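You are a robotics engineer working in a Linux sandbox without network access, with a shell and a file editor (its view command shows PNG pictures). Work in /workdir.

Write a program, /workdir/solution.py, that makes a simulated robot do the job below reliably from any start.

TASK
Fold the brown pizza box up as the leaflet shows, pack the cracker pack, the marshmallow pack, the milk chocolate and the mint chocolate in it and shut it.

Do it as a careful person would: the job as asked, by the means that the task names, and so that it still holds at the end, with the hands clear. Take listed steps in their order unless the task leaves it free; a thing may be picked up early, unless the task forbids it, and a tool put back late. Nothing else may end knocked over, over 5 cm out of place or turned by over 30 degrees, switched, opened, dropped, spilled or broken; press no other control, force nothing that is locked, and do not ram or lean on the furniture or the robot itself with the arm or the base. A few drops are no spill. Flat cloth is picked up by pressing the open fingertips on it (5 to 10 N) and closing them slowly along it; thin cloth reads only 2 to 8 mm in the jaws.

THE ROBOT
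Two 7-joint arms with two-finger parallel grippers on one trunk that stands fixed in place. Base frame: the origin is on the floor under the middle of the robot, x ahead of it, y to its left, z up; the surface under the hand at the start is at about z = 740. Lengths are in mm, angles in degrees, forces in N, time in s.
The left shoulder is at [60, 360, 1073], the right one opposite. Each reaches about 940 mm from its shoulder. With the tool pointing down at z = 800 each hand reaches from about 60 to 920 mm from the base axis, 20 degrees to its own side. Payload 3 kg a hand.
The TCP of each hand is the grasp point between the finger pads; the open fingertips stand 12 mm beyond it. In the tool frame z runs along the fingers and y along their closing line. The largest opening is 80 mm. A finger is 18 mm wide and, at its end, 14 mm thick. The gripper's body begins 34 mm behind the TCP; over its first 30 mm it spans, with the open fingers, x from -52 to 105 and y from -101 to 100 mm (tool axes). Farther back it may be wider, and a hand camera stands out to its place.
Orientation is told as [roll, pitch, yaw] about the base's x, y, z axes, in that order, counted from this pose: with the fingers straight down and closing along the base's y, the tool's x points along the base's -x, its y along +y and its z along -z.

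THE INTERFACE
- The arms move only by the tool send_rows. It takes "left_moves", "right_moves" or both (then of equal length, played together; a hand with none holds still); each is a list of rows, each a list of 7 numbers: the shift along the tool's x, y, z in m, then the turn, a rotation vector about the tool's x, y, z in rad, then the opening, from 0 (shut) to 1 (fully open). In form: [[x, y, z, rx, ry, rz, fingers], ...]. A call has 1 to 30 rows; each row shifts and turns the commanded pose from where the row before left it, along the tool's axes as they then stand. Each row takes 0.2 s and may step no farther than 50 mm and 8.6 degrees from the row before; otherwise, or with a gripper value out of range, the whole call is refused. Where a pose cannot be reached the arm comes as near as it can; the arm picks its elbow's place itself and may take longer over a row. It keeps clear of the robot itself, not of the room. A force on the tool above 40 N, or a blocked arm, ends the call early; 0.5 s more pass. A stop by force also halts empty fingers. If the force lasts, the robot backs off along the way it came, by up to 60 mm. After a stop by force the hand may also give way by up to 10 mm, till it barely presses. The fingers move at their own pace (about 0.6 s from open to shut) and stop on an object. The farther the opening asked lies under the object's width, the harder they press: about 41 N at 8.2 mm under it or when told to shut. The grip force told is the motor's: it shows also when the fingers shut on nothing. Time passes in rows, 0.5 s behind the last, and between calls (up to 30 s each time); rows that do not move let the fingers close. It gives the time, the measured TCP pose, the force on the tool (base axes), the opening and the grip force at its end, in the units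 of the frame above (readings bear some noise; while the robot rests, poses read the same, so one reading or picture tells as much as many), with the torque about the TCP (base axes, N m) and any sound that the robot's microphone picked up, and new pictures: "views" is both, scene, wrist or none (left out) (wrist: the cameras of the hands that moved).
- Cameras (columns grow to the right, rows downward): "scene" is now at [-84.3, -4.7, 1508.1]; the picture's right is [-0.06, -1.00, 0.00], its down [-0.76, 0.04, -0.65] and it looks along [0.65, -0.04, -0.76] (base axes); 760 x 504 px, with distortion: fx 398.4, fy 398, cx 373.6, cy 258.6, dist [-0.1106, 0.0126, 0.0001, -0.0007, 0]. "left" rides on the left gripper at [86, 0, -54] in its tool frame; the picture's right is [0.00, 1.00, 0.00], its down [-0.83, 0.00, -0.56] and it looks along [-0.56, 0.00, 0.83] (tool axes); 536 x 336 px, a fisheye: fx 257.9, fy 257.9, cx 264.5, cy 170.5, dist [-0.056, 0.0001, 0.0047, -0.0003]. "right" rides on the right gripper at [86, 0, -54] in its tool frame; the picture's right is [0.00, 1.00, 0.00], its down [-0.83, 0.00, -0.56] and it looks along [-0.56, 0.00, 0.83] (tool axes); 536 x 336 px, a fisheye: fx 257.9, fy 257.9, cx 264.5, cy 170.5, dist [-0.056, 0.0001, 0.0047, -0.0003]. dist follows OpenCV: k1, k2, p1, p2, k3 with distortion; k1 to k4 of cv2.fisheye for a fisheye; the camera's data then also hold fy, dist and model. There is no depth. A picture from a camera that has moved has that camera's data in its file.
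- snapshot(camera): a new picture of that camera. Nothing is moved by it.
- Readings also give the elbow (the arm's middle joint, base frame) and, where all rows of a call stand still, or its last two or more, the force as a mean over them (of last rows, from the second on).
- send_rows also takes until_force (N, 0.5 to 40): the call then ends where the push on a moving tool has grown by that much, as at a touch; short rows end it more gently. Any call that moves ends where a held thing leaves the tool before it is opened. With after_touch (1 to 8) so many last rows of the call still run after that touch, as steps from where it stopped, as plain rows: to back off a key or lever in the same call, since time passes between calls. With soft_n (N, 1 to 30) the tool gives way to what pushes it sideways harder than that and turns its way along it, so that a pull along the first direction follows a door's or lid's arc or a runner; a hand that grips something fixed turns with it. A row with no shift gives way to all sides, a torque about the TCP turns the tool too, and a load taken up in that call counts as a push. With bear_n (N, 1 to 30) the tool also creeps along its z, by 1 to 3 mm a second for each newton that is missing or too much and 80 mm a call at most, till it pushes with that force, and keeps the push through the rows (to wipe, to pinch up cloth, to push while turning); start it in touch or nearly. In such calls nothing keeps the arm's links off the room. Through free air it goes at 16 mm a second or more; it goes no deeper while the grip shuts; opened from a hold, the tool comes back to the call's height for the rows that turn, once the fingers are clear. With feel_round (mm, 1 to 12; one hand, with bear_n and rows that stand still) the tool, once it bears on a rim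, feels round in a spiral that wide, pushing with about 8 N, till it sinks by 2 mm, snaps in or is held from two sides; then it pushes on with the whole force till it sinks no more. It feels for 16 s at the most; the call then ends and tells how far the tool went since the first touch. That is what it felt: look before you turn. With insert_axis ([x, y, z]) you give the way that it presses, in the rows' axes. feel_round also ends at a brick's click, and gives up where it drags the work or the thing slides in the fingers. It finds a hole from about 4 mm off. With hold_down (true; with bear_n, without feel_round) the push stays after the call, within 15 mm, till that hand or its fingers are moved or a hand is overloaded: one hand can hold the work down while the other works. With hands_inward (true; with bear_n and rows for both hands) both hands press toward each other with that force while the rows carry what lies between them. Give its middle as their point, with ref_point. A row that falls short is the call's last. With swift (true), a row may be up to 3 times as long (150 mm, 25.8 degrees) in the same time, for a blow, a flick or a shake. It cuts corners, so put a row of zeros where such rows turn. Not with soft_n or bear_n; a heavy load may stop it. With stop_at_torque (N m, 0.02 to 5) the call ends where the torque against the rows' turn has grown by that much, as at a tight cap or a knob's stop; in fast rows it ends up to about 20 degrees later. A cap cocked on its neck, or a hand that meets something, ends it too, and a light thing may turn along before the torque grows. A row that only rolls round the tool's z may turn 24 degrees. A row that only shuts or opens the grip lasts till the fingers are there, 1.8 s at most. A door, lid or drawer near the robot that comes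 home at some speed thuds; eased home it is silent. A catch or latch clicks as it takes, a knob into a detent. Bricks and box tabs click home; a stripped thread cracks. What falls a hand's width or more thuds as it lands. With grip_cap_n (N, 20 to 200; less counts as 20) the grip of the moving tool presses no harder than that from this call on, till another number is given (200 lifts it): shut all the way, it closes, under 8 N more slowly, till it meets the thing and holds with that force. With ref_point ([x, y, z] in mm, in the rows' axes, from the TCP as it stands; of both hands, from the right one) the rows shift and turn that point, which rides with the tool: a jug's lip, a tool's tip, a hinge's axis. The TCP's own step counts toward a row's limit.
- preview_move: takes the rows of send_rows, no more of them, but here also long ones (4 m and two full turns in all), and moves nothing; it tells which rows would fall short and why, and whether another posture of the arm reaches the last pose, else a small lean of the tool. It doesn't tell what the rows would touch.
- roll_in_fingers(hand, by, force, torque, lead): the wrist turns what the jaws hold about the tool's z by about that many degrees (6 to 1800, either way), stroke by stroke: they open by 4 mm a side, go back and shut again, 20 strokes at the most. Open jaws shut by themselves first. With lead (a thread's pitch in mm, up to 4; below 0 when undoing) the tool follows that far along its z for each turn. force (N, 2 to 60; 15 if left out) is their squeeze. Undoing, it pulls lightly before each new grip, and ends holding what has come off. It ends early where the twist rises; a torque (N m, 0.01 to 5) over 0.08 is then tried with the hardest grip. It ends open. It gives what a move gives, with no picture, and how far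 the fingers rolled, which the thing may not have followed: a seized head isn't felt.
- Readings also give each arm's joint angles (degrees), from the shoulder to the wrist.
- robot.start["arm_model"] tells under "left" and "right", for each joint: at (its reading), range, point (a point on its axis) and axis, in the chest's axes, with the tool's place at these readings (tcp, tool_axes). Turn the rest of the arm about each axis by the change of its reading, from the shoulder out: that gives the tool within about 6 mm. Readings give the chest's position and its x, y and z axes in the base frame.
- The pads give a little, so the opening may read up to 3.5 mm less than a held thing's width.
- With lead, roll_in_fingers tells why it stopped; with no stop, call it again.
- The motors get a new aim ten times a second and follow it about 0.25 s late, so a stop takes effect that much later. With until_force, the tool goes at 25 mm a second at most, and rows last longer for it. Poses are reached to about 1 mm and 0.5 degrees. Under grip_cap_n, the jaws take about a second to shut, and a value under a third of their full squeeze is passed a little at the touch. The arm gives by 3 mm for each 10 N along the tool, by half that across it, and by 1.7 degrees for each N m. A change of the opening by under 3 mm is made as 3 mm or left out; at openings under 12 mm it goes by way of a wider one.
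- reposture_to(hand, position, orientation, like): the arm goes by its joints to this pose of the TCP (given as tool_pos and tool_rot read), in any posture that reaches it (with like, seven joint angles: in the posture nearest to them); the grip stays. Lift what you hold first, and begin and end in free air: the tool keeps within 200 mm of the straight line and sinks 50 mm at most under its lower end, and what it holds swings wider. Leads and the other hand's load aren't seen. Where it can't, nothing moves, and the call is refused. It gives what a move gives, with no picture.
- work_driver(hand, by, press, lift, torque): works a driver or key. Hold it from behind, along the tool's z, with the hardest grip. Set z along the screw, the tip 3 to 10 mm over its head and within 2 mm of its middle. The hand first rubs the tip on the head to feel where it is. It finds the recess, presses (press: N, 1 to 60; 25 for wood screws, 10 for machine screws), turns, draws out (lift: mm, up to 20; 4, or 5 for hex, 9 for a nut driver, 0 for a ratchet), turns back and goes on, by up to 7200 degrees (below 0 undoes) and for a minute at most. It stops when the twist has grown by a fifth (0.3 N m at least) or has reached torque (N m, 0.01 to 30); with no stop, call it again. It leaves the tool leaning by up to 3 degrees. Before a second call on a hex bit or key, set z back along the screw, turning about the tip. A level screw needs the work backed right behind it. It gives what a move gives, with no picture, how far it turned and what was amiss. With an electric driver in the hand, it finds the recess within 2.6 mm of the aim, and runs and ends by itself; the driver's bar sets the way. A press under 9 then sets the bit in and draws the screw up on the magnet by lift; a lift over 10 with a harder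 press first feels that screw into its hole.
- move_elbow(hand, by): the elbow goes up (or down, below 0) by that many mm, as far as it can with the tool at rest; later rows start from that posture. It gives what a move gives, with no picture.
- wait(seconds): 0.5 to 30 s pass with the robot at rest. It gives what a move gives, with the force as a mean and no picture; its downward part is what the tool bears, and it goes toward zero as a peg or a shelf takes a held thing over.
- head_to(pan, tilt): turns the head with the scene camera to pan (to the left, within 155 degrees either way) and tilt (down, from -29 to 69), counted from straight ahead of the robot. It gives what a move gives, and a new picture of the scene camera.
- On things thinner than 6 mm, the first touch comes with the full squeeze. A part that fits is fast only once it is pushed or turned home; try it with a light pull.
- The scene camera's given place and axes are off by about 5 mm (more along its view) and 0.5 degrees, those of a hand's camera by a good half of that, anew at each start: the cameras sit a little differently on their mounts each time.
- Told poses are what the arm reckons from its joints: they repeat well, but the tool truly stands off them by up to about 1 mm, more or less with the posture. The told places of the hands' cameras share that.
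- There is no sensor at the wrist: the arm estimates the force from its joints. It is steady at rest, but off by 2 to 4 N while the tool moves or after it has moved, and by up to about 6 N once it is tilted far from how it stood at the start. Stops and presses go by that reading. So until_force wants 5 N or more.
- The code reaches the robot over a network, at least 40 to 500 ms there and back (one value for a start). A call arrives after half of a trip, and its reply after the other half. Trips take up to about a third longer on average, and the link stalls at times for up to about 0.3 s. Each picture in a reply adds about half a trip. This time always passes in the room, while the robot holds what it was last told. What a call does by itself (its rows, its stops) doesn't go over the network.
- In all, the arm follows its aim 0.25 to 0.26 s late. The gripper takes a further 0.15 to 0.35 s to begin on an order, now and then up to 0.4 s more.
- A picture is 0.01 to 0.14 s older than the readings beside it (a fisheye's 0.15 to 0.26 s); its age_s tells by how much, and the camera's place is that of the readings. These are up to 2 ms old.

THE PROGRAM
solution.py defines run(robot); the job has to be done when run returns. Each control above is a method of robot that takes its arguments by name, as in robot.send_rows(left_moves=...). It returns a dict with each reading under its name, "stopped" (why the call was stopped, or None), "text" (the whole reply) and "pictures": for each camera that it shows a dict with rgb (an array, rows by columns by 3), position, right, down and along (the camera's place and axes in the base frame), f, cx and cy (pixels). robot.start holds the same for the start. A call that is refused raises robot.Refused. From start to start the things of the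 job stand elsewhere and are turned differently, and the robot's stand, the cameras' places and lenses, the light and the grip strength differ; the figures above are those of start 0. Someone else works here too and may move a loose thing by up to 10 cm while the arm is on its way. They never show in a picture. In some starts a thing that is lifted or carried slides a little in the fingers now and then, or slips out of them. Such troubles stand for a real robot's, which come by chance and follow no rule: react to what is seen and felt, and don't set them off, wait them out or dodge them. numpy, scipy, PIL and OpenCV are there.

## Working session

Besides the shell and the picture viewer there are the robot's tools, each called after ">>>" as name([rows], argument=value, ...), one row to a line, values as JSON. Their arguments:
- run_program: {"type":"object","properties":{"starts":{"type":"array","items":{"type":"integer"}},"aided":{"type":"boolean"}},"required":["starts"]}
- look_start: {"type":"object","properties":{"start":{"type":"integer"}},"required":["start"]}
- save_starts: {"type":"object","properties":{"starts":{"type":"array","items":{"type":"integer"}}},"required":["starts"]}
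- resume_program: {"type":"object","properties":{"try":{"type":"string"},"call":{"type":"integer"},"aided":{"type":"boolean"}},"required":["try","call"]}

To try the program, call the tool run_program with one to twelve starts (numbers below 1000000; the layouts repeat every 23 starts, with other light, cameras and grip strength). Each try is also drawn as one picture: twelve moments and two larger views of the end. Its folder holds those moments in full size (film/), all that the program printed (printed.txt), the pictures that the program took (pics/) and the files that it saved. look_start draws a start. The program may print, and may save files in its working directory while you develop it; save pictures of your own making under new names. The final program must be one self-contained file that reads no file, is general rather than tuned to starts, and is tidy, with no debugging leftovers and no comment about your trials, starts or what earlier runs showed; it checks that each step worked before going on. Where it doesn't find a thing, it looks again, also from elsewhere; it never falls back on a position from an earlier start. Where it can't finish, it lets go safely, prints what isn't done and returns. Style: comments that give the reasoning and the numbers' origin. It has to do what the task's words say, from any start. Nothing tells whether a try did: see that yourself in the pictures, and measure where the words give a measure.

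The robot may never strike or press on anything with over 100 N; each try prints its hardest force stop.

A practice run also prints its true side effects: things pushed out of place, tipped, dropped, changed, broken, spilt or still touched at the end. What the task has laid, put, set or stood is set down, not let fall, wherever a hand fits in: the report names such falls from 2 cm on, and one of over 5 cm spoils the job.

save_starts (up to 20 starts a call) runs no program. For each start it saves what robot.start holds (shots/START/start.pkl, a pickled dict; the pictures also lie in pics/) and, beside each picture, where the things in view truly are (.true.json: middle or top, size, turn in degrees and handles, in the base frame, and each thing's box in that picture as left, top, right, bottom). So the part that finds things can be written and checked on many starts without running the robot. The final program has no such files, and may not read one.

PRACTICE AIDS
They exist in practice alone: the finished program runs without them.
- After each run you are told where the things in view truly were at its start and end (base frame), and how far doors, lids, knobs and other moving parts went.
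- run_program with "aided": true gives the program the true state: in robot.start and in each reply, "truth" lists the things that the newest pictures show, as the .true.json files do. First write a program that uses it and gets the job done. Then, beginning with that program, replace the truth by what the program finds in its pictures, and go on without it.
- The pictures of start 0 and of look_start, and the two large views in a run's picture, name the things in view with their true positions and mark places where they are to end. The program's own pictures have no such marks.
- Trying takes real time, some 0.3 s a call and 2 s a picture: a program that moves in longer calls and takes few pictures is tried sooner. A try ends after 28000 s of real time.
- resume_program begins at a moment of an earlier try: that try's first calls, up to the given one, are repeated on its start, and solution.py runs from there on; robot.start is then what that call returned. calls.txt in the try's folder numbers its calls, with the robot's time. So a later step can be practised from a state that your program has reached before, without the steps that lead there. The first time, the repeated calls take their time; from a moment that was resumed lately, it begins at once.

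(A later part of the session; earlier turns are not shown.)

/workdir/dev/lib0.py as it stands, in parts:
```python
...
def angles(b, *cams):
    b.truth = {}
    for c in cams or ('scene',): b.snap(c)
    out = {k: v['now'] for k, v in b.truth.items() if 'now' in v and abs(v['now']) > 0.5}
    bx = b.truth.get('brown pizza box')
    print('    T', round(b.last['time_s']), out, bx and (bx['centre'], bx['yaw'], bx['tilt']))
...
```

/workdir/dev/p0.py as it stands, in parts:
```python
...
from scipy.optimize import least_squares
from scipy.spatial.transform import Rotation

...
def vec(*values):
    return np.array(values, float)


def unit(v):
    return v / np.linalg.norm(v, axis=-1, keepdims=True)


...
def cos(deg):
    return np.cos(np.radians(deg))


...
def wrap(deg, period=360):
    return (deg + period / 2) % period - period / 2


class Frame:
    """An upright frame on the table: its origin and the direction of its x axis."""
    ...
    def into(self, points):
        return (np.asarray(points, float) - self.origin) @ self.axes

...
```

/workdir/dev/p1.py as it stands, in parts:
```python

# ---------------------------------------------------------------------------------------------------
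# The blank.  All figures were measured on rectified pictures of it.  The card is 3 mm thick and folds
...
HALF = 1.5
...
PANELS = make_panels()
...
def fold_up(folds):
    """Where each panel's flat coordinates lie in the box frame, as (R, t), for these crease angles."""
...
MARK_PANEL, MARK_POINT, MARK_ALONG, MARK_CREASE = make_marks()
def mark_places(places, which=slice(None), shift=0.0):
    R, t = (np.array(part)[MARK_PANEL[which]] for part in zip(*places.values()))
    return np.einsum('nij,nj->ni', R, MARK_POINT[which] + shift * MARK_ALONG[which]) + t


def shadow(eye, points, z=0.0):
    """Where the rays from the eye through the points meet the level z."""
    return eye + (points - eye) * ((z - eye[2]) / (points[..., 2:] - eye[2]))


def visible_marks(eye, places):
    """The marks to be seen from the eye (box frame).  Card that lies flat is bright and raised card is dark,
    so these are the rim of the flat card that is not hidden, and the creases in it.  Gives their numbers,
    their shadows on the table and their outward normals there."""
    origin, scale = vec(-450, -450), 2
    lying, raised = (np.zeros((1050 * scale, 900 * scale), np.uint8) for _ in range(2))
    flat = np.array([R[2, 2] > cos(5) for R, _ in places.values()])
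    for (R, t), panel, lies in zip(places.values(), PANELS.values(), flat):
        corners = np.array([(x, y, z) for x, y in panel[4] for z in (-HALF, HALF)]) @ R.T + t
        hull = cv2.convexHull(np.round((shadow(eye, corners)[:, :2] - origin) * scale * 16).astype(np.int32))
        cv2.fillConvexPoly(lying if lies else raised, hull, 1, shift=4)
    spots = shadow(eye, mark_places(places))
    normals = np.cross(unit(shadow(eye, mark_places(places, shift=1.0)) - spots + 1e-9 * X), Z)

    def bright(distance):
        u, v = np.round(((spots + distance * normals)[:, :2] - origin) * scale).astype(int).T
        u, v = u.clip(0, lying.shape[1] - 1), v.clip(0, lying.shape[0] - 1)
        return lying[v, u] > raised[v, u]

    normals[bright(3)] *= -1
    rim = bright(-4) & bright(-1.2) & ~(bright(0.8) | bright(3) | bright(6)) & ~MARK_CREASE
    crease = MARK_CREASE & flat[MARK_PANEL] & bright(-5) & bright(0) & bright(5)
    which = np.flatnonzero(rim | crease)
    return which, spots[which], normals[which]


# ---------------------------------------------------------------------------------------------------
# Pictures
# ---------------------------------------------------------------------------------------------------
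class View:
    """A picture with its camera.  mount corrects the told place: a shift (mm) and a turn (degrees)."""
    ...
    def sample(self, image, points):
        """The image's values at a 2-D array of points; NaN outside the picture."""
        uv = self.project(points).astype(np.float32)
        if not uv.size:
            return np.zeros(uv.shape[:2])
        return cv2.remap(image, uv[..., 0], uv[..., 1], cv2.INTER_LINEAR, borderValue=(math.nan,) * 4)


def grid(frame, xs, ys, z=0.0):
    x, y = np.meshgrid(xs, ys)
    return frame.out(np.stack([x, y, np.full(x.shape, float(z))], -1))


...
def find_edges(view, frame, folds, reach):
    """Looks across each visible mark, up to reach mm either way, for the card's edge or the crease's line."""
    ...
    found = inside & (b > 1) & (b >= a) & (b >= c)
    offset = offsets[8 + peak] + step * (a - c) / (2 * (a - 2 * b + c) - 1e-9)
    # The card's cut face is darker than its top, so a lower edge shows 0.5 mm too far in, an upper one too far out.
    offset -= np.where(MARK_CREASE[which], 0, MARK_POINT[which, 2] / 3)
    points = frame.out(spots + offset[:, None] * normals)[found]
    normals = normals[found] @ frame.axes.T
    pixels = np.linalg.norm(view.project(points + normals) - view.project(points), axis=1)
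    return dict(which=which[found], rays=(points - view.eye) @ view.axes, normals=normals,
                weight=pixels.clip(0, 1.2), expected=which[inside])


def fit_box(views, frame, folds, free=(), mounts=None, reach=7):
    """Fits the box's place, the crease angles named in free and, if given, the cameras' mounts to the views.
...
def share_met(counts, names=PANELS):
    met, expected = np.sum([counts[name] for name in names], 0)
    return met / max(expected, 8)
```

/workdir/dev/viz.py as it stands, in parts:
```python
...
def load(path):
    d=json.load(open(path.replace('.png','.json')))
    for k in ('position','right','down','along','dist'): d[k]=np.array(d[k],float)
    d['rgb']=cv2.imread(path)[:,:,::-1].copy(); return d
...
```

View /tmp/a.png

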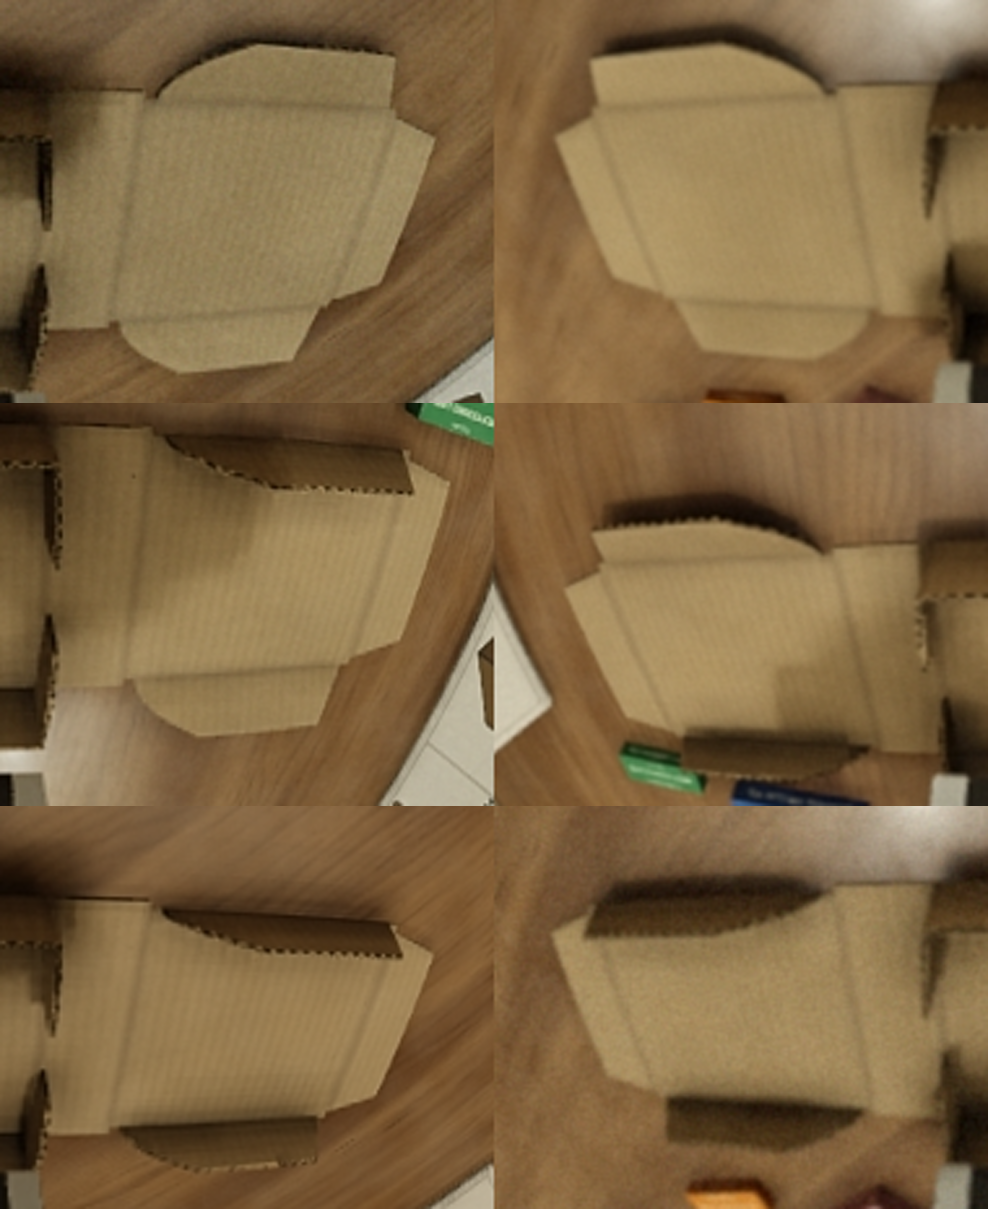

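```bash
cd /workdir && grep -h "heard" runs/04[4-7]_start*/log.txt | awk '{$1="";print}' | sed 's/|.*heard/ heard/' | sort | uniq -c | sort -rn | head -20; for f in runs/04[4-7]_start*/log.txt; do echo $f; grep -n -B1 "heard" $f | grep -o ">> [a-z_]*\|heard.*" | tr '\n' ' '; echo; done; ls runs/*/looks.pkl
```

```text
      1  t421 L7  heard: click, click
      1  t414 L7  heard: click, click
      1  t391 reposture_to left  heard: thud
      1  t337 L7  heard: click, click
      1  t322 L7  heard: click, click
      1  t316 reposture_to left  heard: thud, thud, thud, thud
runs/044_start0/log.txt

runs/044_start17/log.txt

runs/044_start4/log.txt

runs/044_start6/log.txt

runs/046_start0/log.txt
heard: thud, thud, thud, thud 
runs/046_start17/log.txt
heard: click, click 
runs/046_start4/log.txt

runs/046_start6/log.txt
heard: thud 
runs/047_start0/log.txt
heard: click, click 
runs/047_start1/log.txt
heard: click, click 
runs/047_start11/log.txt

runs/047_start6/log.txt
heard: click, click 
runs/044_start0/looks.pkl
runs/044_start17/looks.pkl
runs/044_start4/looks.pkl
runs/044_start6/looks.pkl
runs/046_start0/looks.pkl
runs/046_start17/looks.pkl
runs/046_start4/looks.pkl
runs/046_start6/looks.pkl
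runs/047_start0/looks.pkl
runs/047_start1/looks.pkl
runs/047_start11/looks.pkl
runs/047_start6/looks.pkl
runs/048_start0/looks.pkl
```

```bash
cd /workdir && python3 - <<'E'
import pickle, numpy as np, cv2
rows=[]
for r in ('046_start17','047_start1','047_start0'):
    L=pickle.load(open(f'runs/{r}/looks.pkl','rb'))
    l=L[-1]
    a,b=[p['rgb'] for _,p in l['pics']]
    rows.append(cv2.resize(np.hstack([a[60:270,100:380],b[60:270,160:440]]),None,fx=1.9,fy=1.9,interpolation=cv2.INTER_CUBIC))
    print(l['step'],{k[16:]:t.get('now') for k,t in l['truth'].items() if 'now' in t})
cv2.imwrite('/tmp/a.png',np.vstack(rows)[...,::-1])
E
```

```text
['shut', 'look'] {'right side': 89.5, 'right back ear': 89.5, 'back wall': 87.5, 'right front ear': 89.6, 'right lid wing': 88.2, 'left side': 89.5, 'lid': 94.2, 'left front ear': 89.6, 'left back ear': 89.5, 'left lid wing': 89.0}
['shut', 'look'] {'right back ear': 89.5, 'right lid wing': 88.4, 'back wall': 87.4, 'lid': 93.4, 'right side': 89.3, 'left back ear': 89.5, 'left lid wing': 88.4, 'left side': 89.3, 'right front ear': 89.6, 'left front ear': 89.6}
['shut', 'look'] {'lid': 49.3, 'right lid wing': -2.6, 'lid flap': 61.7, 'left lid wing': -3.5, 'back wall': 50.6, 'right back ear': 86.2, 'left back ear': 87.6, 'right side': 89.0, 'left side': 89.0, 'left front ear': 89.6}
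```

View /tmp/a.png

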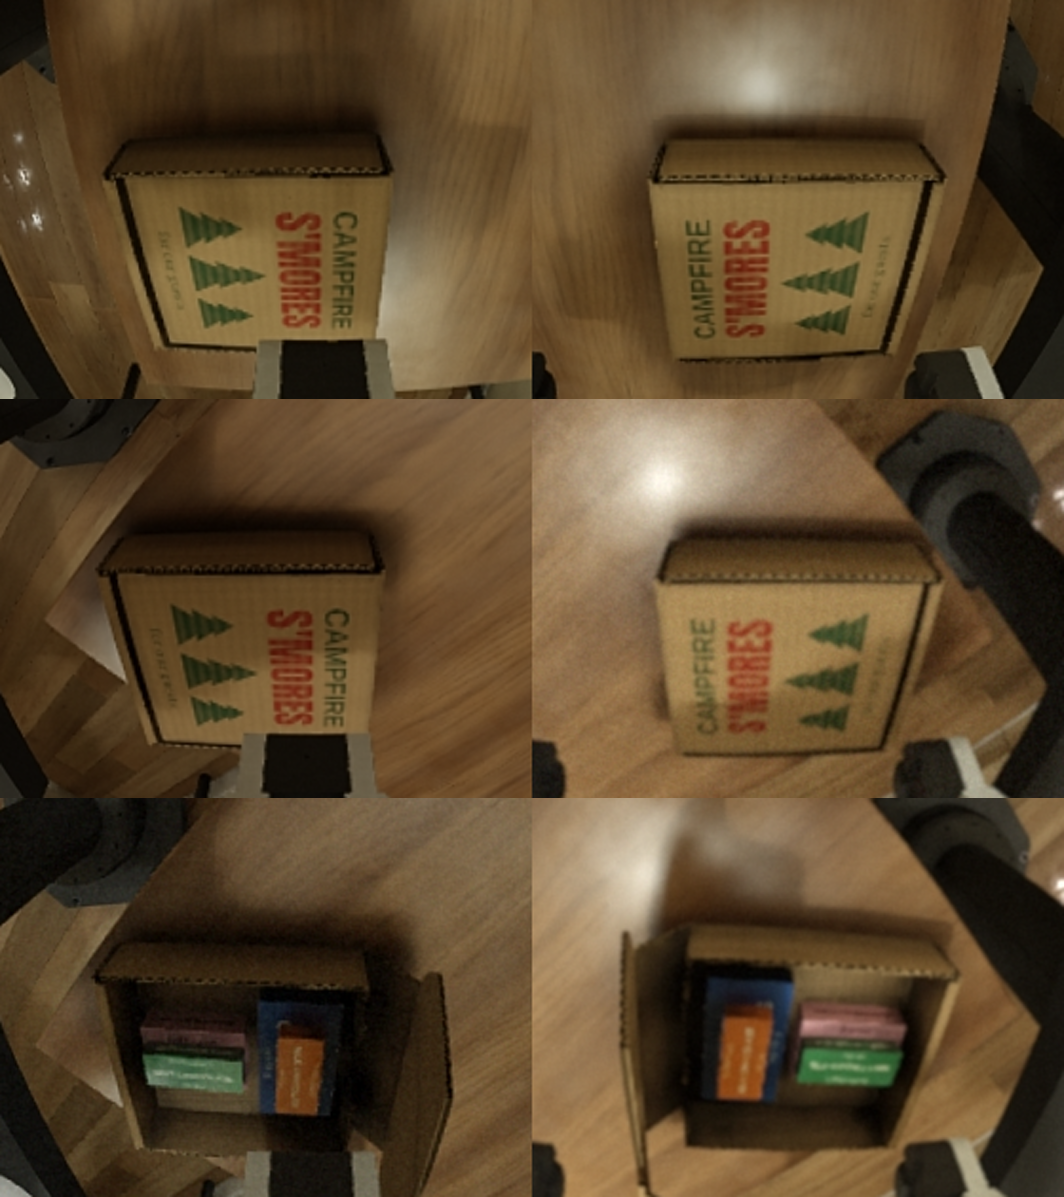

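```bash
cd /workdir && cp dev/p1.py dev/p1_old.py && python3 - <<'E'
s=open('/workdir/dev/p1.py').read()
a=s.index('def visible_marks(eye, places):'); b=s.index('# ------',a)
new='''def visible_marks(eye, places):
    """The marks to be seen from the eye (box frame).  Card that faces up is bright and steep card is dark, so these
    are the rim of what shows bright, and the creases in it.  Gives their numbers, their shadows on the table and
    their outward normals there."""
    spots = shadow(eye, mark_places(places))
    normals = np.cross(unit(shadow(eye, mark_places(places, shift=1.0)) - spots + 1e-9 * X), Z)
    probes = spots + vec(-6, -4, -1.2, 0.8, 4, 6)[:, None, None] * normals      # from the table up to the eye
    top, bright = np.full(probes.shape[:2], -9.0), np.zeros(probes.shape[:2], bool)
    for (R, t), panel in zip(places.values(), PANELS.values()):
        corners = np.array([(x, y, z) for x, y in panel[4] for z in (-HALF, HALF)]) @ R.T + t
        hull = ConvexHull(shadow(eye, corners)[:, :2]).equations
        hit = np.nonzero((probes[..., :2] @ hull[:, :2].T < -hull[:, 2]).all(-1))
        facing = (eye - t) @ R[:, 2]
        height = eye[2] * (1 - facing / ((eye - probes[hit]) @ R[:, 2] + 1e-9))
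        height = height.clip(corners[:, 2].min(), corners[:, 2].max())
        bright[hit] = np.where(height > top[hit], R[2, 2] * np.sign(facing) > cos(48), bright[hit])
        top[hit] = np.maximum(height, top[hit])
    flip = bright[4]
    normals[flip] *= -1
    inner, outer = np.where(flip, bright[3:5], bright[1:3]), np.where(flip, bright[:3], bright[3:])
    rim = inner.all(0) & ~outer.any(0) & ~MARK_CREASE
    flat = np.array([R[2, 2] > cos(5) for R, _ in places.values()])
    crease = MARK_CREASE & flat[MARK_PANEL] & bright.all(0) & (top < 4).all(0)
    which = np.flatnonzero(rim | crease)
    return which, spots[which], normals[which]


'''
s=s[:a]+new+s[b:]
s=s.replace("probes = spots + vec(-6, -4, -1.2, 0.8, 4, 6)[:, None, None] * normals      # from the table up to the eye","probes = spots + vec(-6, -3.5, -1, 1, 3.5, 6)[:, None, None] * normals      # rays that pass each mark on both sides")
s+='''

def measure_fold(views, frame, folds, name, angles):
    """The one of these angles of a crease at which the most marks are met and the fewest missed."""
    def score(angle):
        edges = [find_edges(view, frame, {**folds, name: angle}, 2) for view in views]
        return sum(2 * len(e['which']) - len(e['expected']) for e in edges)
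    return angles[np.convolve([score(angle) for angle in angles], (0.3, 1, 0.3), 'same').argmax()]
'''
open('/workdir/dev/p1.py','w').write(s)
s=open('/workdir/dev/p0.py').read()
s=s.replace("from scipy.spatial.transform","from scipy.spatial import ConvexHull\nfrom scipy.spatial.transform")
open('/workdir/dev/p0.py','w').write(s)
E
cat > /tmp/t2.py <<'E'
exec(open('/workdir/dev/vt.py').read())
import pickle
NM={'front wall':'front','wall top':'top','inner wall':'inner','back wall':'back','lid flap':'flap','left lid wing':'left wing','right lid wing':'right wing'}
for f in sorted(glob.glob('/workdir/runs/04[4-9]*/looks.pkl')):
    for l in pickle.load(open(f,'rb')):
        if not l['pics'] or not l['step']: continue
        views=[View(n,p,l['mounts'][n]) for n,p in l['pics']]
        tr={NM.get(k[16:],k[16:]):t['now'] for k,t in l['truth'].items() if 'now' in t}
        b=l['truth'].get('brown pizza box')
        t0=time.time()
        fr,_,c=fit_box(views,Frame(*l['box']),l['folds'])
        e=b and np.r_[fr.into(vec(*b['centre']))[:2],wrap(b['yaw']-fr.yaw)]
        print(f[14:25],l['n'],l['step'][0],e,round(share_met(c),2),int(np.sum(list(c.values()),0)[1]),f'{time.time()-t0:.1f}s')
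E
python3 /tmp/t2.py
```

```text
044_start0/ 69 set_out [-0.23  0.11  0.49] 0.81 936 0.2s
044_start0/ 86 set_out [-0.01  0.33  0.33] 0.78 927 0.2s
044_start0/ 110 fold_sides [-0.91  0.33  0.36] 0.71 700 0.2s
044_start17 69 set_out [-0.07 -0.15  0.33] 0.89 918 0.2s
044_start17 87 set_out [0.04 0.07 0.02] 0.92 909 0.2s
044_start17 113 fold_sides [0.01 0.   0.03] 0.81 686 0.2s
044_start6/ 69 set_out [ 0.16  0.55 -0.5 ] 0.86 926 0.2s
044_start6/ 86 set_out [-0.02 -0.17 -0.76] 0.87 910 0.2s
044_start6/ 112 fold_sides [-0.74  0.45 -0.96] 0.85 687 0.1s
046_start0/ 61 set_out [0.45 0.42 0.72] 0.77 915 0.2s
046_start0/ 76 set_out [ 0.77 -0.47  0.82] 0.75 918 0.2s
046_start0/ 106 fold_sides [ 1.04 -0.26  0.43] 0.74 691 0.2s
046_start0/ 134 fold_ears [-0.79 -0.01  0.58] 0.66 826 0.2s
046_start17 61 set_out [ 0.39 -0.23  0.29] 0.91 921 0.2s
046_start17 76 set_out [ 0.09 -0.7  -0.14] 0.92 913 0.2s
046_start17 106 fold_sides [ 0.25  0.08 -0.48] 0.57 688 0.2s
046_start17 134 fold_ears [-0.36  0.07 -0.26] 0.77 829 0.2s
046_start17 181 fold_front [-0.09 -0.69 -0.66] 0.84 765 0.2s
046_start17 216 fold_wings [-0.88 -0.44 -0.39] 0.81 645 0.2s
046_start17 251 fold_flap [-0.25 -1.58 -0.52] 0.65 544 0.2s
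046_start17 312 pack [-0.76 -0.12 -0.56] 0.53 493 0.2s
046_start17 346 shut [ 0.26 -1.66 -0.22] 0.66 399 0.2s
046_start4/ 65 set_out [ 1.32 -0.03  0.47] 0.83 945 0.2s
046_start4/ 80 set_out [ 1.24 -0.5  -0.21] 0.76 913 0.2s
046_start4/ 110 fold_sides [ 1.51 -0.5   0.33] 0.68 695 0.2s
046_start4/ 138 fold_ears [-0.11 -0.87  0.36] 0.65 827 0.2s
046_start6/ 61 set_out [ 0.5   0.63 -0.45] 0.88 920 0.2s
046_start6/ 76 set_out [ 0.37  0.57 -0.  ] 0.89 911 0.2s
046_start6/ 106 fold_sides [-0.22 -0.   -0.47] 0.79 688 0.2s
046_start6/ 134 fold_ears [ 0.15 -0.26 -0.65] 0.76 830 0.2s
047_start0/ 61 set_out [0.54 0.15 0.58] 0.7 905 0.2s
047_start0/ 76 set_out [ 0.58 -0.51  0.46] 0.74 918 0.2s
047_start0/ 106 fold_sides [-0.55 -0.25  0.6 ] 0.78 691 0.1s
047_start0/ 134 fold_ears [-0.5   0.06  0.55] 0.69 825 0.2s
047_start0/ 201 fold_front [-0.24 -0.2   0.38] 0.79 745 0.2s
047_start0/ 236 fold_wings [ 0.31 -0.4  -0.05] 0.68 625 0.2s
047_start0/ 270 fold_flap [-0.09 -0.28  0.17] 0.56 608 0.2s
047_start0/ 331 pack [-1.06 -0.66  0.17] 0.5 516 0.2s
047_start0/ 365 shut [  2.8  -12.92  -3.28] 0.21 348 0.2s
047_start1/ 63 set_out [ 0.27  0.42 -0.69] 0.81 916 0.2s
047_start1/ 78 set_out [-0.5  -0.65 -0.29] 0.78 889 0.2s
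047_start1/ 109 fold_sides [ 0.12 -0.06 -0.61] 0.72 690 0.2s
047_start1/ 137 fold_ears [-0.95 -0.45 -0.79] 0.67 824 0.2s
047_start1/ 206 fold_front [-0.29 -0.71 -0.14] 0.73 739 0.2s
047_start1/ 240 fold_wings [-0.67 -0.35 -0.1 ] 0.66 605 0.2s
047_start1/ 276 fold_flap [ 0.38 -1.06 -0.82] 0.49 566 0.2s
047_start1/ 337 pack [-1.01 -1.49 -0.58] 0.48 506 0.2s
047_start1/ 371 shut [-0.44 -2.06 -0.44] 0.66 430 0.2s
047_start6/ 61 set_out [ 0.52  0.68 -0.49] 0.87 921 0.2s
047_start6/ 76 set_out [0.53 0.07 0.04] 0.88 910 0.2s
047_start6/ 106 fold_sides [-0.35 -0.49 -0.48] 0.83 686 0.2s
047_start6/ 134 fold_ears [ 0.55 -0.28  0.03] 0.79 830 0.2s
047_start6/ 205 fold_front [-0.07  0.07 -0.47] 0.77 762 0.2s
047_start6/ 239 fold_wings [-0.53 -0.26  0.07] 0.66 623 0.2s
048_start0/ 95 fold_wings [ 0.29 -0.52  0.86] 0.6 642 0.2s
```

```bash
cd /workdir && cat > /tmp/t3.py <<'E'
exec(open('/workdir/dev/vt.py').read())
import pickle
NM={'front wall':'front','wall top':'top','inner wall':'inner','back wall':'back','lid flap':'flap','left lid wing':'left wing','right lid wing':'right wing'}
CH={'fold_sides':['left side','right side'],'fold_ears':['left front ear','right front ear','left back ear','right back ear'],'fold_front':['front','inner'],
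'fold_wings':['left wing','right wing'],'fold_flap':['flap'],'shut':['lid']}
for f in sorted(glob.glob('/workdir/runs/04[4-9]*/looks.pkl')):
    for l in pickle.load(open(f,'rb')):
        if not l['pics'] or not l['step'] or l['step'][0] not in CH: continue
        views=[View(n,p,l['mounts'][n]) for n,p in l['pics']]
        tr={NM.get(k[16:],k[16:]):t['now'] for k,t in l['truth'].items() if 'now' in t}
        t0=time.time()
        fr,_,c=fit_box(views,Frame(*l['box']),l['folds'])
        out=[]
        for n in CH[l['step'][0]]:
            a=measure_fold(views,fr,l['folds'],n,np.arange(0,121,3))
            _,fo,c=fit_box(views,fr,{**l['folds'],n:a},free=[n],reach=3)
            out.append(f"{n}: {a} {fo[n]:.0f} true {tr.get(n)} {c[n][0]}/{c[n][1]}")
        print(f[14:25],' | '.join(out),f'{time.time()-t0:.1f}s')
E
python3 /tmp/t3.py
```

```text
044_start0/ left side: 63 65 true 67.6 70/81 | right side: 63 67 true 86.8 33/56 2.3s
044_start17 left side: 78 80 true 81.1 27/27 | right side: 51 47 true 80.8 2/76 2.4s
044_start6/ left side: 51 49 true 82.1 0/71 | right side: 51 49 true 81.2 54/54 2.4s
046_start0/ left side: 81 80 true 80.5 25/27 | right side: 72 77 true 80.8 24/27 2.3s
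046_start0/ left front ear: 102 105 true 87.1 10/33 | right front ear: 36 36 true 83.9 8/25 | left back ear: 87 88 true 87.6 32/35 | right back ear: 84 85 true 83.9 24/36 4.6s
046_start17 left side: 78 78 true 80.2 27/27 | right side: 78 78 true 79.7 27/27 2.3s
046_start17 left front ear: 87 89 true 87.5 30/42 | right front ear: 84 86 true 84.4 35/43 | left back ear: 87 88 true 88.0 33/36 | right back ear: 84 85 true 84.5 25/37 4.5s
046_start17 front: 90 91 true 89.4 0/0 | inner: 63 45 true 92.0 0/22 2.3s
046_start17 left wing: 87 88 true None 22/25 | right wing: 51 60 true None 51/55 2.3s
046_start17 flap: 42 39 true None 84/98 1.2s
046_start17 lid: 93 94 true 94.2 139/214 1.1s
046_start4/ left side: 81 79 true 80.3 22/27 | right side: 72 75 true 79.8 27/27 2.2s
046_start4/ left front ear: 102 103 true 87.8 14/36 | right front ear: 3 1 true 84.3 3/19 | left back ear: 87 87 true 87.4 26/37 | right back ear: 84 86 true 84.4 21/36 4.3s
046_start6/ left side: 81 80 true 81.6 24/27 | right side: 51 49 true 80.7 54/54 2.2s
046_start6/ left front ear: 90 89 true 87.8 29/42 | right front ear: 87 87 true 84.7 25/42 | left back ear: 87 89 true 87.6 29/35 | right back ear: 84 85 true 85.5 22/36 4.2s
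047_start0/ left side: 81 82 true 84.0 26/27 | right side: 81 82 true 84.1 24/27 2.1s
047_start0/ left front ear: 105 107 true 87.3 13/33 | right front ear: 99 101 true 84.5 18/39 | left back ear: 87 88 true 87.5 29/37 | right back ear: 84 85 true 84.1 26/36 4.1s
047_start0/ front: 90 91 true 89.5 0/0 | inner: 93 94 true 97.4 82/94 2.1s
047_start0/ left wing: 21 20 true None 47/63 | right wing: 21 20 true None 60/63 2.1s
047_start0/ flap: 75 75 true None 0/0 1.1s
047_start0/ lid: 0 -3 true 49.3 0/0 1.1s
047_start1/ left side: 81 81 true 83.9 24/27 | right side: 51 49 true 83.7 54/54 2.1s
047_start1/ left front ear: 90 89 true 87.5 25/42 | right front ear: 99 101 true 85.1 17/39 | left back ear: 87 89 true 88.0 26/36 | right back ear: 84 85 true 85.0 24/38 4.1s
047_start1/ front: 90 91 true 89.4 0/0 | inner: 93 94 true 92.7 58/94 2.0s
047_start1/ left wing: 69 72 true None 56/70 | right wing: 51 61 true None 58/64 2.0s
047_start1/ flap: 42 53 true None 0/81 1.0s
047_start1/ lid: 93 93 true 93.4 171/245 1.0s
047_start6/ left side: 69 71 true 83.1 61/81 | right side: 51 49 true 83.6 54/54 2.0s
047_start6/ left front ear: 99 101 true 87.5 18/39 | right front ear: 87 89 true 84.7 25/42 | left back ear: 87 89 true 87.5 28/36 | right back ear: 84 86 true 85.3 21/38 4.1s
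047_start6/ front: 90 91 true 89.4 0/0 | inner: 93 94 true 92.3 67/93 2.1s
047_start6/ left wing: 99 101 true None 24/27 | right wing: 30 29 true None 62/65 2.0s
048_start0/ left wing: 69 70 true 86.9 60/69 | right wing: 51 59 true 88.3 47/55 2.1s
```

```bash
cd /workdir && python3 - <<'E'
import pickle, numpy as np, cv2
rows=[]
for r in ('046_start17','047_start1','047_start0'):
    L=pickle.load(open(f'runs/{r}/looks.pkl','rb'))
    l=[l for l in L if l['step'][:1]==['fold_flap']][0]
    a,b=[p['rgb'] for _,p in l['pics']]
    rows.append(cv2.resize(np.hstack([a[95:260,140:480],b[95:260,60:400]]),None,fx=2.0,fy=2.0,interpolation=cv2.INTER_CUBIC))
cv2.imwrite('/tmp/a.png',np.vstack(rows)[...,::-1])
E
```

```text
(no output)
```

View /tmp/a.png

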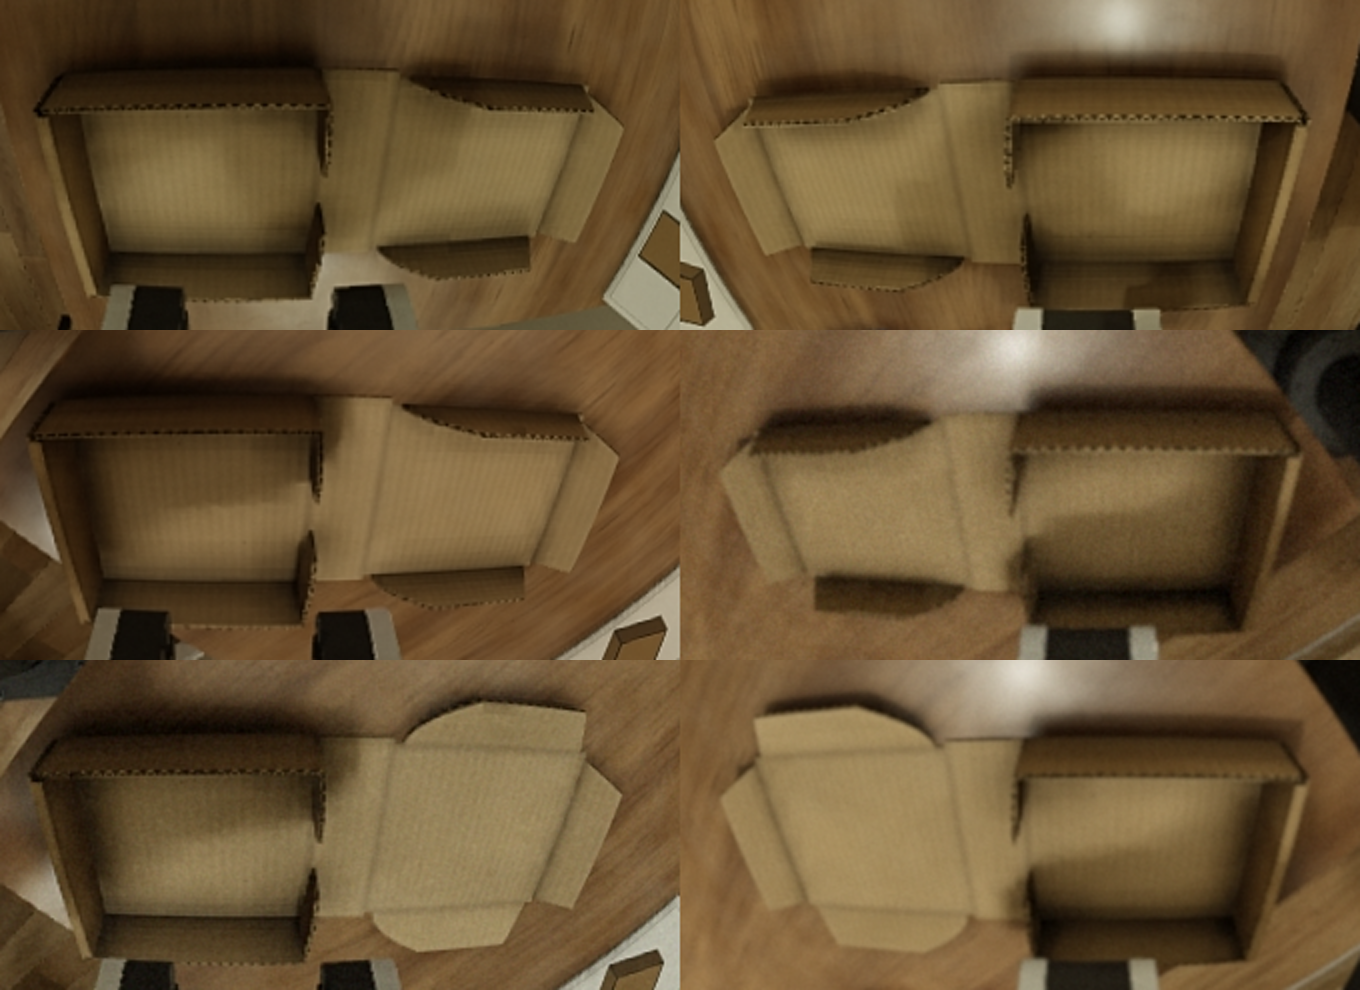

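```bash
cd /workdir && python3 - <<'E'
s=open('/workdir/dev/p1.py').read()
s=s.replace("cos(48)","cos(60)")
s=s.replace("weight=pixels.clip(0, 1.2), expected=which[inside])","weight=pixels.clip(0, 1.2), offset=offset[found], expected=which[inside])")
a=s.index("def measure_fold")
s=s[:a]+'''def measure_fold(views, frame, folds, name, angles):
    """The one of these angles of a crease at which the free edges of its panel are met best, and how well (0 to 1)."""
    _, _, point, away, _ = PANELS[name]
    free = (MARK_PANEL == list(PANELS).index(name)) & ((MARK_POINT - (*point, 0)) @ away > 12)

    def score(angle):
        edges = [find_edges(view, frame, {**folds, name: angle}, 3) for view in views]
        met = sum(free[e['which']] @ (1 - (e['offset'] / 3) ** 2) for e in edges)
        return met / (sum(free[e['expected']].sum() for e in edges) + 10)      # a few marks may be met by chance

    scores = [score(angle) for angle in angles]
    return angles[np.argmax(scores)], max(scores)
'''
open('/workdir/dev/p1.py','w').write(s)
s=open('/tmp/t3.py').read()
s=s.replace("a=measure_fold","a,q=measure_fold").replace("{n}: {a} {fo[n]:.0f}","{n}: {a} q{q:.2f} {fo[n]:.0f}").replace(" {c[n][0]}/{c[n][1]}","").replace("np.arange(0,121,3)","np.arange(0,121,2)")
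open('/tmp/t3.py','w').write(s)
E
python3 /tmp/t3.py
```

```text
044_start0/ left side: 64 q0.59 65 true 67.6 | right side: 72 q0.66 73 true 86.8 3.1s
044_start17 left side: 80 q0.71 80 true 81.1 | right side: 62 q0.70 59 true 80.8 3.2s
044_start6/ left side: 80 q0.65 80 true 82.1 | right side: 62 q0.69 62 true 81.2 3.2s
046_start0/ left side: 80 q0.60 80 true 80.5 | right side: 76 q0.56 77 true 80.8 3.3s
046_start0/ left front ear: 88 q0.36 89 true 87.1 | right front ear: 84 q0.23 84 true 83.9 | left back ear: 88 q0.64 88 true 87.6 | right back ear: 84 q0.45 85 true 83.9 7.0s
046_start17 left side: 78 q0.69 78 true 80.2 | right side: 78 q0.71 78 true 79.7 3.4s
046_start17 left front ear: 88 q0.51 89 true 87.5 | right front ear: 86 q0.51 86 true 84.4 | left back ear: 88 q0.66 88 true 88.0 | right back ear: 84 q0.50 85 true 84.5 6.7s
046_start17 front: 120 q0.58 120 true 89.4 | inner: 94 q0.76 93 true 92.0 3.3s
046_start17 left wing: 88 q0.56 88 true None | right wing: 88 q0.65 88 true None 3.3s
046_start17 flap: 52 q0.85 57 true None 1.7s
046_start17 lid: 94 q0.59 94 true 94.2 1.7s
046_start4/ left side: 80 q0.51 79 true 80.3 | right side: 74 q0.61 75 true 79.8 3.1s
046_start4/ left front ear: 88 q0.20 88 true 87.8 | right front ear: 100 q0.20 103 true 84.3 | left back ear: 88 q0.51 87 true 87.4 | right back ear: 84 q0.43 86 true 84.4 6.4s
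046_start6/ left side: 70 q0.66 70 true 81.6 | right side: 80 q0.69 79 true 80.7 3.2s
046_start6/ left front ear: 90 q0.45 89 true 87.8 | right front ear: 86 q0.46 87 true 84.7 | left back ear: 88 q0.63 89 true 87.6 | right back ear: 86 q0.51 85 true 85.5 6.8s
047_start0/ left side: 84 q0.61 82 true 84.0 | right side: 82 q0.62 82 true 84.1 3.4s
047_start0/ left front ear: 90 q0.33 90 true 87.3 | right front ear: 102 q0.22 101 true 84.5 | left back ear: 88 q0.52 88 true 87.5 | right back ear: 86 q0.47 85 true 84.1 7.1s
047_start0/ front: 118 q0.47 120 true 89.5 | inner: 94 q0.61 94 true 97.4 3.6s
047_start0/ left wing: 20 q0.60 20 true None | right wing: 20 q0.77 20 true None 3.6s
047_start0/ flap: 48 q0.53 48 true None 1.8s
047_start0/ lid: 96 q0.23 96 true 49.3 1.7s
047_start1/ left side: 82 q0.62 81 true 83.9 | right side: 82 q0.52 81 true 83.7 3.3s
047_start1/ left front ear: 90 q0.40 89 true 87.5 | right front ear: 100 q0.23 101 true 85.1 | left back ear: 88 q0.52 89 true 88.0 | right back ear: 86 q0.39 85 true 85.0 6.7s
047_start1/ front: 120 q0.42 120 true 89.4 | inner: 94 q0.46 94 true 92.7 3.4s
047_start1/ left wing: 86 q0.64 86 true None | right wing: 88 q0.49 86 true None 3.3s
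047_start1/ flap: 52 q0.63 54 true None 1.7s
047_start1/ lid: 94 q0.46 93 true 93.4 1.7s
047_start6/ left side: 84 q0.65 83 true 83.1 | right side: 84 q0.63 83 true 83.6 3.4s
047_start6/ left front ear: 88 q0.44 89 true 87.5 | right front ear: 86 q0.39 89 true 84.7 | left back ear: 88 q0.64 89 true 87.5 | right back ear: 86 q0.48 86 true 85.3 7.0s
047_start6/ front: 120 q0.55 120 true 89.4 | inner: 94 q0.73 94 true 92.3 3.6s
047_start6/ left wing: 100 q0.61 101 true None | right wing: 30 q0.79 29 true None 3.5s
048_start0/ left wing: 84 q0.61 84 true 86.9 | right wing: 86 q0.56 85 true 88.3 3.6s
```

```bash
cd /workdir && python3 - <<'E'
s=open('/workdir/dev/p1.py').read()
s=s.replace("weight=pixels.clip(0, 1.2), offset=offset[found], expected=which[inside])","weight=pixels.clip(0, 1.2), offset=offset[found], strength=b[found], expected=which[inside])")
a=s.index("def measure_fold")
s=s[:a]+'''def measure_fold(views, frame, folds, name, angles):
    """The one of these angles of a crease at which the edges that swing with it lie on the clearest edges in the views."""
    swings = np.linalg.norm(mark_places(fold_up({name: 60})) - mark_places(fold_up({})), axis=1) > 12

    def score(angle):
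        edges = [find_edges(view, frame, {**folds, name: angle}, 3) for view in views]
        met = sum(swings[e['which']] @ (e['strength'].clip(0, CLIP) * (1 - (e['offset'] / 3) ** 2)) for e in edges)
        return met / (sum(swings[e['expected']].sum() for e in edges) + 10)      # a few marks may be met by chance

    scores = [score(angle) for angle in angles]
    return angles[np.argmax(scores)], max(scores), scores
CLIP=4
'''
open('/workdir/dev/p1.py','w').write(s)
s=open('/tmp/t3.py').read()
s=s.replace("a,q=measure_fold","a,q,sc=measure_fold").replace("q{q:.2f}","q{q:.2f}/{max(x for x,y in zip(sc,np.arange(0,121,2)) if abs(y-a)>8):.2f}").replace("['front','inner']","['inner']")
open('/tmp/t3.py','w').write(s)
E
python3 /tmp/t3.py
```

```text
044_start0/ left side: 64 q2.48/0.58 65 true 67.6 | right side: 72 q2.21/0.77 73 true 86.8 3.4s
044_start17 left side: 62 q2.58/2.51 50 true 81.1 | right side: 62 q2.81/1.47 59 true 80.8 3.5s
044_start6/ left side: 80 q2.53/0.87 80 true 82.1 | right side: 62 q2.75/1.97 62 true 81.2 3.2s
046_start0/ left side: 80 q1.83/1.65 80 true 80.5 | right side: 76 q1.55/0.58 77 true 80.8 3.3s
046_start0/ left front ear: 104 q0.76/0.66 105 true 87.1 | right front ear: 84 q0.52/0.45 84 true 83.9 | left back ear: 88 q1.70/0.21 88 true 87.6 | right back ear: 84 q1.22/0.47 85 true 83.9 6.8s
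046_start17 left side: 78 q2.50/1.87 78 true 80.2 | right side: 62 q2.38/1.72 59 true 79.7 3.3s
046_start17 left front ear: 88 q1.10/0.70 89 true 87.5 | right front ear: 86 q1.18/0.61 86 true 84.4 | left back ear: 88 q2.05/0.41 88 true 88.0 | right back ear: 84 q0.86/0.06 85 true 84.5 6.5s
046_start17 inner: 94 q2.31/1.66 93 true 92.0 1.7s
046_start17 left wing: 88 q1.59/0.51 88 true None | right wing: 62 q1.71/1.13 61 true None 3.0s
046_start17 flap: 52 q1.18/0.99 57 true None 1.5s
046_start17 lid: 94 q1.74/0.77 94 true 94.2 1.5s
046_start4/ left side: 80 q1.44/1.39 79 true 80.3 | right side: 74 q2.13/0.55 75 true 79.8 2.9s
046_start4/ left front ear: 104 q0.56/0.29 103 true 87.8 | right front ear: 100 q0.44/0.14 103 true 84.3 | left back ear: 88 q1.68/0.38 87 true 87.4 | right back ear: 86 q1.12/0.30 86 true 84.4 6.0s
046_start6/ left side: 80 q2.65/1.40 80 true 81.6 | right side: 62 q2.00/1.70 59 true 80.7 3.0s
046_start6/ left front ear: 90 q1.23/0.59 89 true 87.8 | right front ear: 86 q1.03/0.58 87 true 84.7 | left back ear: 88 q1.70/0.40 89 true 87.6 | right back ear: 86 q1.10/0.10 85 true 85.5 5.9s
047_start0/ left side: 82 q2.24/1.28 82 true 84.0 | right side: 82 q1.46/1.27 82 true 84.1 2.8s
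047_start0/ left front ear: 102 q0.73/0.60 103 true 87.3 | right front ear: 84 q0.51/0.48 85 true 84.5 | left back ear: 88 q1.44/0.14 88 true 87.5 | right back ear: 86 q1.28/0.47 85 true 84.1 5.8s
047_start0/ inner: 94 q1.40/1.35 94 true 97.4 1.6s
047_start0/ left wing: 20 q1.61/0.32 20 true None | right wing: 20 q2.18/0.47 20 true None 2.9s
047_start0/ flap: 48 q0.87/0.62 48 true None 1.5s
047_start0/ lid: 96 q0.51/0.39 96 true 49.3 1.5s
047_start1/ left side: 82 q2.07/1.77 81 true 83.9 | right side: 80 q1.51/0.95 81 true 83.7 2.9s
047_start1/ left front ear: 90 q0.85/0.80 89 true 87.5 | right front ear: 100 q0.45/0.44 101 true 85.1 | left back ear: 88 q1.81/0.36 89 true 88.0 | right back ear: 86 q1.03/0.57 85 true 85.0 5.8s
047_start1/ inner: 94 q1.18/0.48 94 true 92.7 1.5s
047_start1/ left wing: 86 q1.93/0.50 86 true None | right wing: 86 q1.24/1.14 86 true None 2.8s
047_start1/ flap: 52 q1.02/0.87 54 true None 1.5s
047_start1/ lid: 94 q1.23/0.96 93 true 93.4 1.5s
047_start6/ left side: 82 q2.61/1.17 83 true 83.1 | right side: 62 q1.82/1.67 62 true 83.6 3.0s
047_start6/ left front ear: 88 q1.22/0.72 89 true 87.5 | right front ear: 86 q0.95/0.67 89 true 84.7 | left back ear: 88 q1.65/0.45 89 true 87.5 | right back ear: 86 q1.01/0.11 86 true 85.3 6.2s
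047_start6/ inner: 94 q2.56/0.53 94 true 92.3 1.6s
047_start6/ left wing: 100 q1.45/0.61 101 true None | right wing: 30 q1.96/0.76 29 true None 3.0s
048_start0/ left wing: 84 q2.07/0.85 84 true 86.9 | right wing: 86 q1.42/1.03 85 true 88.3 3.0s
```

```bash
cd /workdir && python3 - <<'E'
s=open('/workdir/dev/p1.py').read()
a=s.index('def visible_marks(eye, places):'); b=s.index('# ------',a)
new='''def faces_seen(eye, places, spots):
    """What the eye (box frame) sees before these spots on the table: how far that face of the card looks up
    (its normal's z), and the height at which it is met, which is negative for the bare table."""
    upward, top = np.zeros(spots.shape[:-1]), np.full(spots.shape[:-1], -9.0)
    for (R, t), panel in zip(places.values(), PANELS.values()):
        corners = np.array([(x, y, z) for x, y in panel[4] for z in (-HALF, HALF)]) @ R.T + t
        hull = ConvexHull(shadow(eye, corners)[:, :2]).equations
        hit = np.nonzero((spots[..., :2] @ hull[:, :2].T < -hull[:, 2]).all(-1))
        facing = (eye - t) @ R[:, 2]
        height = eye[2] * (1 - facing / ((eye - spots[hit]) @ R[:, 2] + 1e-9))
        height = height.clip(corners[:, 2].min(), corners[:, 2].max())
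        upward[hit] = np.where(height > top[hit], R[2, 2] * np.sign(facing), upward[hit])
        top[hit] = np.maximum(height, top[hit])
    return upward, top


def visible_marks(eye, places):
    """The marks to be seen from the eye.  Card that faces up is bright and steep card is dark, so these are the rim
    of what shows bright, and the creases in it.  Gives their numbers, their shadows and their outward normals there."""
    spots = shadow(eye, mark_places(places))
    normals = np.cross(unit(shadow(eye, mark_places(places, shift=1.0)) - spots + 1e-9 * X), Z)
    upward, top = faces_seen(eye, places, spots + vec(-6, -3.5, -1, 1, 3.5, 6)[:, None, None] * normals)
    bright = upward > cos(60)
    flip = bright[4]
    normals[flip] *= -1
    inner, outer = np.where(flip, bright[3:5], bright[1:3]), np.where(flip, bright[:3], bright[3:])
    rim = inner.all(0) & ~outer.any(0) & ~MARK_CREASE
    crease = MARK_CREASE & ((upward > cos(5)) & (top < 4)).all(0)
    which = np.flatnonzero(rim | crease)
    return which, spots[which], normals[which]


'''
s=s[:a]+new+s[b:]
s=s.replace("offset=offset[found], strength=b[found], ","")
a=s.index("def measure_fold")
s=s[:a]+'''def measure_fold(views, frame, folds, name, angles):
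    """The one of these angles of a crease that explains best what the views show where its panel can be: wood or card,
    and card the darker the steeper it is.  The colours themselves are left to the fit."""
    shapes = [fold_up({**folds, name: angle}) for angle in angles]
    swept = np.vstack([mark_places(places, MARK_PANEL == list(PANELS).index(name)) for places in shapes])
    unexplained = np.zeros(len(angles))
    for view in views:
        eye = frame.into(view.eye)
        low, high = shadow(eye, swept).min(0) - 8, shadow(eye, swept).max(0) + 8
        spots = grid(Frame(0, 0, 0, 0), np.arange(low[0], high[0], 1.5), np.arange(low[1], high[1], 1.5))
        card, light = (view.sample(image, frame.out(spots)) for image in (view.card, view.light))
        seen = np.isfinite(card)
        colours = np.column_stack([light[seen], (card - light)[seen]])
        for i, places in enumerate(shapes):
            upward, top = faces_seen(eye, places, spots[seen])
            model = np.column_stack([np.ones(len(top)), top > -1, upward.clip(0)])
            unexplained[i] += np.log(np.var(colours - model @ np.linalg.lstsq(model, colours, rcond=None)[0], 0)).sum()
    return angles[unexplained.argmin()], unexplained.min(), unexplained
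'''
open('/workdir/dev/p1.py','w').write(s)
s=open('/tmp/t3.py').read()
s=s.replace("q{q:.2f}/{max(x for x,y in zip(sc,np.arange(0,121,2)) if abs(y-a)>8):.2f}","q{min(x for x,y in zip(sc,np.arange(0,121,2)) if abs(y-a)>8)-q:.2f}")
open('/tmp/t3.py','w').write(s)
E
python3 /tmp/t3.py
```

```text
044_start0/ left side: 64 q0.86 65 true 67.6 | right side: 62 q0.16 67 true 86.8 2.0s
044_start17 left side: 78 q0.57 80 true 81.1 | right side: 48 q0.50 47 true 80.8 1.9s
044_start6/ left side: 80 q0.53 80 true 82.1 | right side: 50 q0.55 50 true 81.2 1.8s
046_start0/ left side: 78 q0.16 80 true 80.5 | right side: 46 q0.35 40 true 80.8 1.9s
046_start0/ left front ear: 100 q0.17 105 true 87.1 | right front ear: 100 q0.08 102 true 83.9 | left back ear: 88 q0.43 88 true 87.6 | right back ear: 86 q0.60 85 true 83.9 2.9s
046_start17 left side: 76 q0.65 78 true 80.2 | right side: 48 q0.49 48 true 79.7 1.9s
046_start17 left front ear: 94 q0.20 89 true 87.5 | right front ear: 86 q0.35 86 true 84.4 | left back ear: 88 q0.66 88 true 88.0 | right back ear: 86 q0.23 85 true 84.5 2.8s
046_start17 inner: 90 q0.28 93 true 92.0 1.0s
046_start17 left wing: 88 q0.76 88 true None | right wing: 92 q0.70 88 true None 1.7s
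046_start17 flap: 46 q0.32 53 true None 0.9s
046_start17 lid: 96 q0.12 97 true 94.2 7.7s
046_start4/ left side: 76 q0.21 78 true 80.3 | right side: 44 q0.02 47 true 79.8 1.8s
046_start4/ left front ear: 104 q0.05 103 true 87.8 | right front ear: 102 q0.15 103 true 84.3 | left back ear: 88 q0.35 87 true 87.4 | right back ear: 84 q0.57 86 true 84.4 2.8s
046_start6/ left side: 80 q0.89 80 true 81.6 | right side: 48 q0.66 48 true 80.7 1.8s
046_start6/ left front ear: 92 q0.23 89 true 87.8 | right front ear: 90 q0.25 91 true 84.7 | left back ear: 88 q0.73 89 true 87.6 | right back ear: 86 q0.33 85 true 85.5 2.7s
047_start0/ left side: 82 q0.12 82 true 84.0 | right side: 50 q0.37 42 true 84.1 1.8s
047_start0/ left front ear: 100 q0.15 103 true 87.3 | right front ear: 98 q0.15 101 true 84.5 | left back ear: 88 q0.33 88 true 87.5 | right back ear: 86 q0.53 85 true 84.1 2.7s
047_start0/ inner: 84 q0.18 83 true 97.4 0.9s
047_start0/ left wing: 18 q0.96 20 true None | right wing: 22 q1.44 20 true None 1.6s
047_start0/ flap: 50 q0.30 48 true None 0.8s
047_start0/ lid: 110 q0.01 111 true 49.3 6.5s
047_start1/ left side: 80 q0.09 81 true 83.9 | right side: 48 q0.32 47 true 83.7 1.8s
047_start1/ left front ear: 100 q0.31 101 true 87.5 | right front ear: 100 q0.15 101 true 85.1 | left back ear: 90 q0.48 89 true 88.0 | right back ear: 86 q0.30 85 true 85.0 2.7s
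047_start1/ inner: 84 q0.24 84 true 92.7 0.9s
047_start1/ left wing: 86 q0.78 86 true None | right wing: 88 q0.55 86 true None 1.6s
047_start1/ flap: 38 q0.12 55 true None 0.9s
047_start1/ lid: 16 q0.01 15 true 93.4 7.1s
047_start6/ left side: 80 q0.88 83 true 83.1 | right side: 52 q0.47 54 true 83.6 1.9s
047_start6/ left front ear: 94 q0.47 94 true 87.5 | right front ear: 90 q0.23 90 true 84.7 | left back ear: 88 q0.71 89 true 87.5 | right back ear: 88 q0.34 86 true 85.3 2.8s
047_start6/ inner: 90 q0.46 94 true 92.3 1.0s
047_start6/ left wing: 98 q0.14 101 true None | right wing: 30 q0.89 29 true None 1.6s
048_start0/ left wing: 84 q0.52 84 true 86.9 | right wing: 88 q0.39 85 true 88.3 1.6s
```

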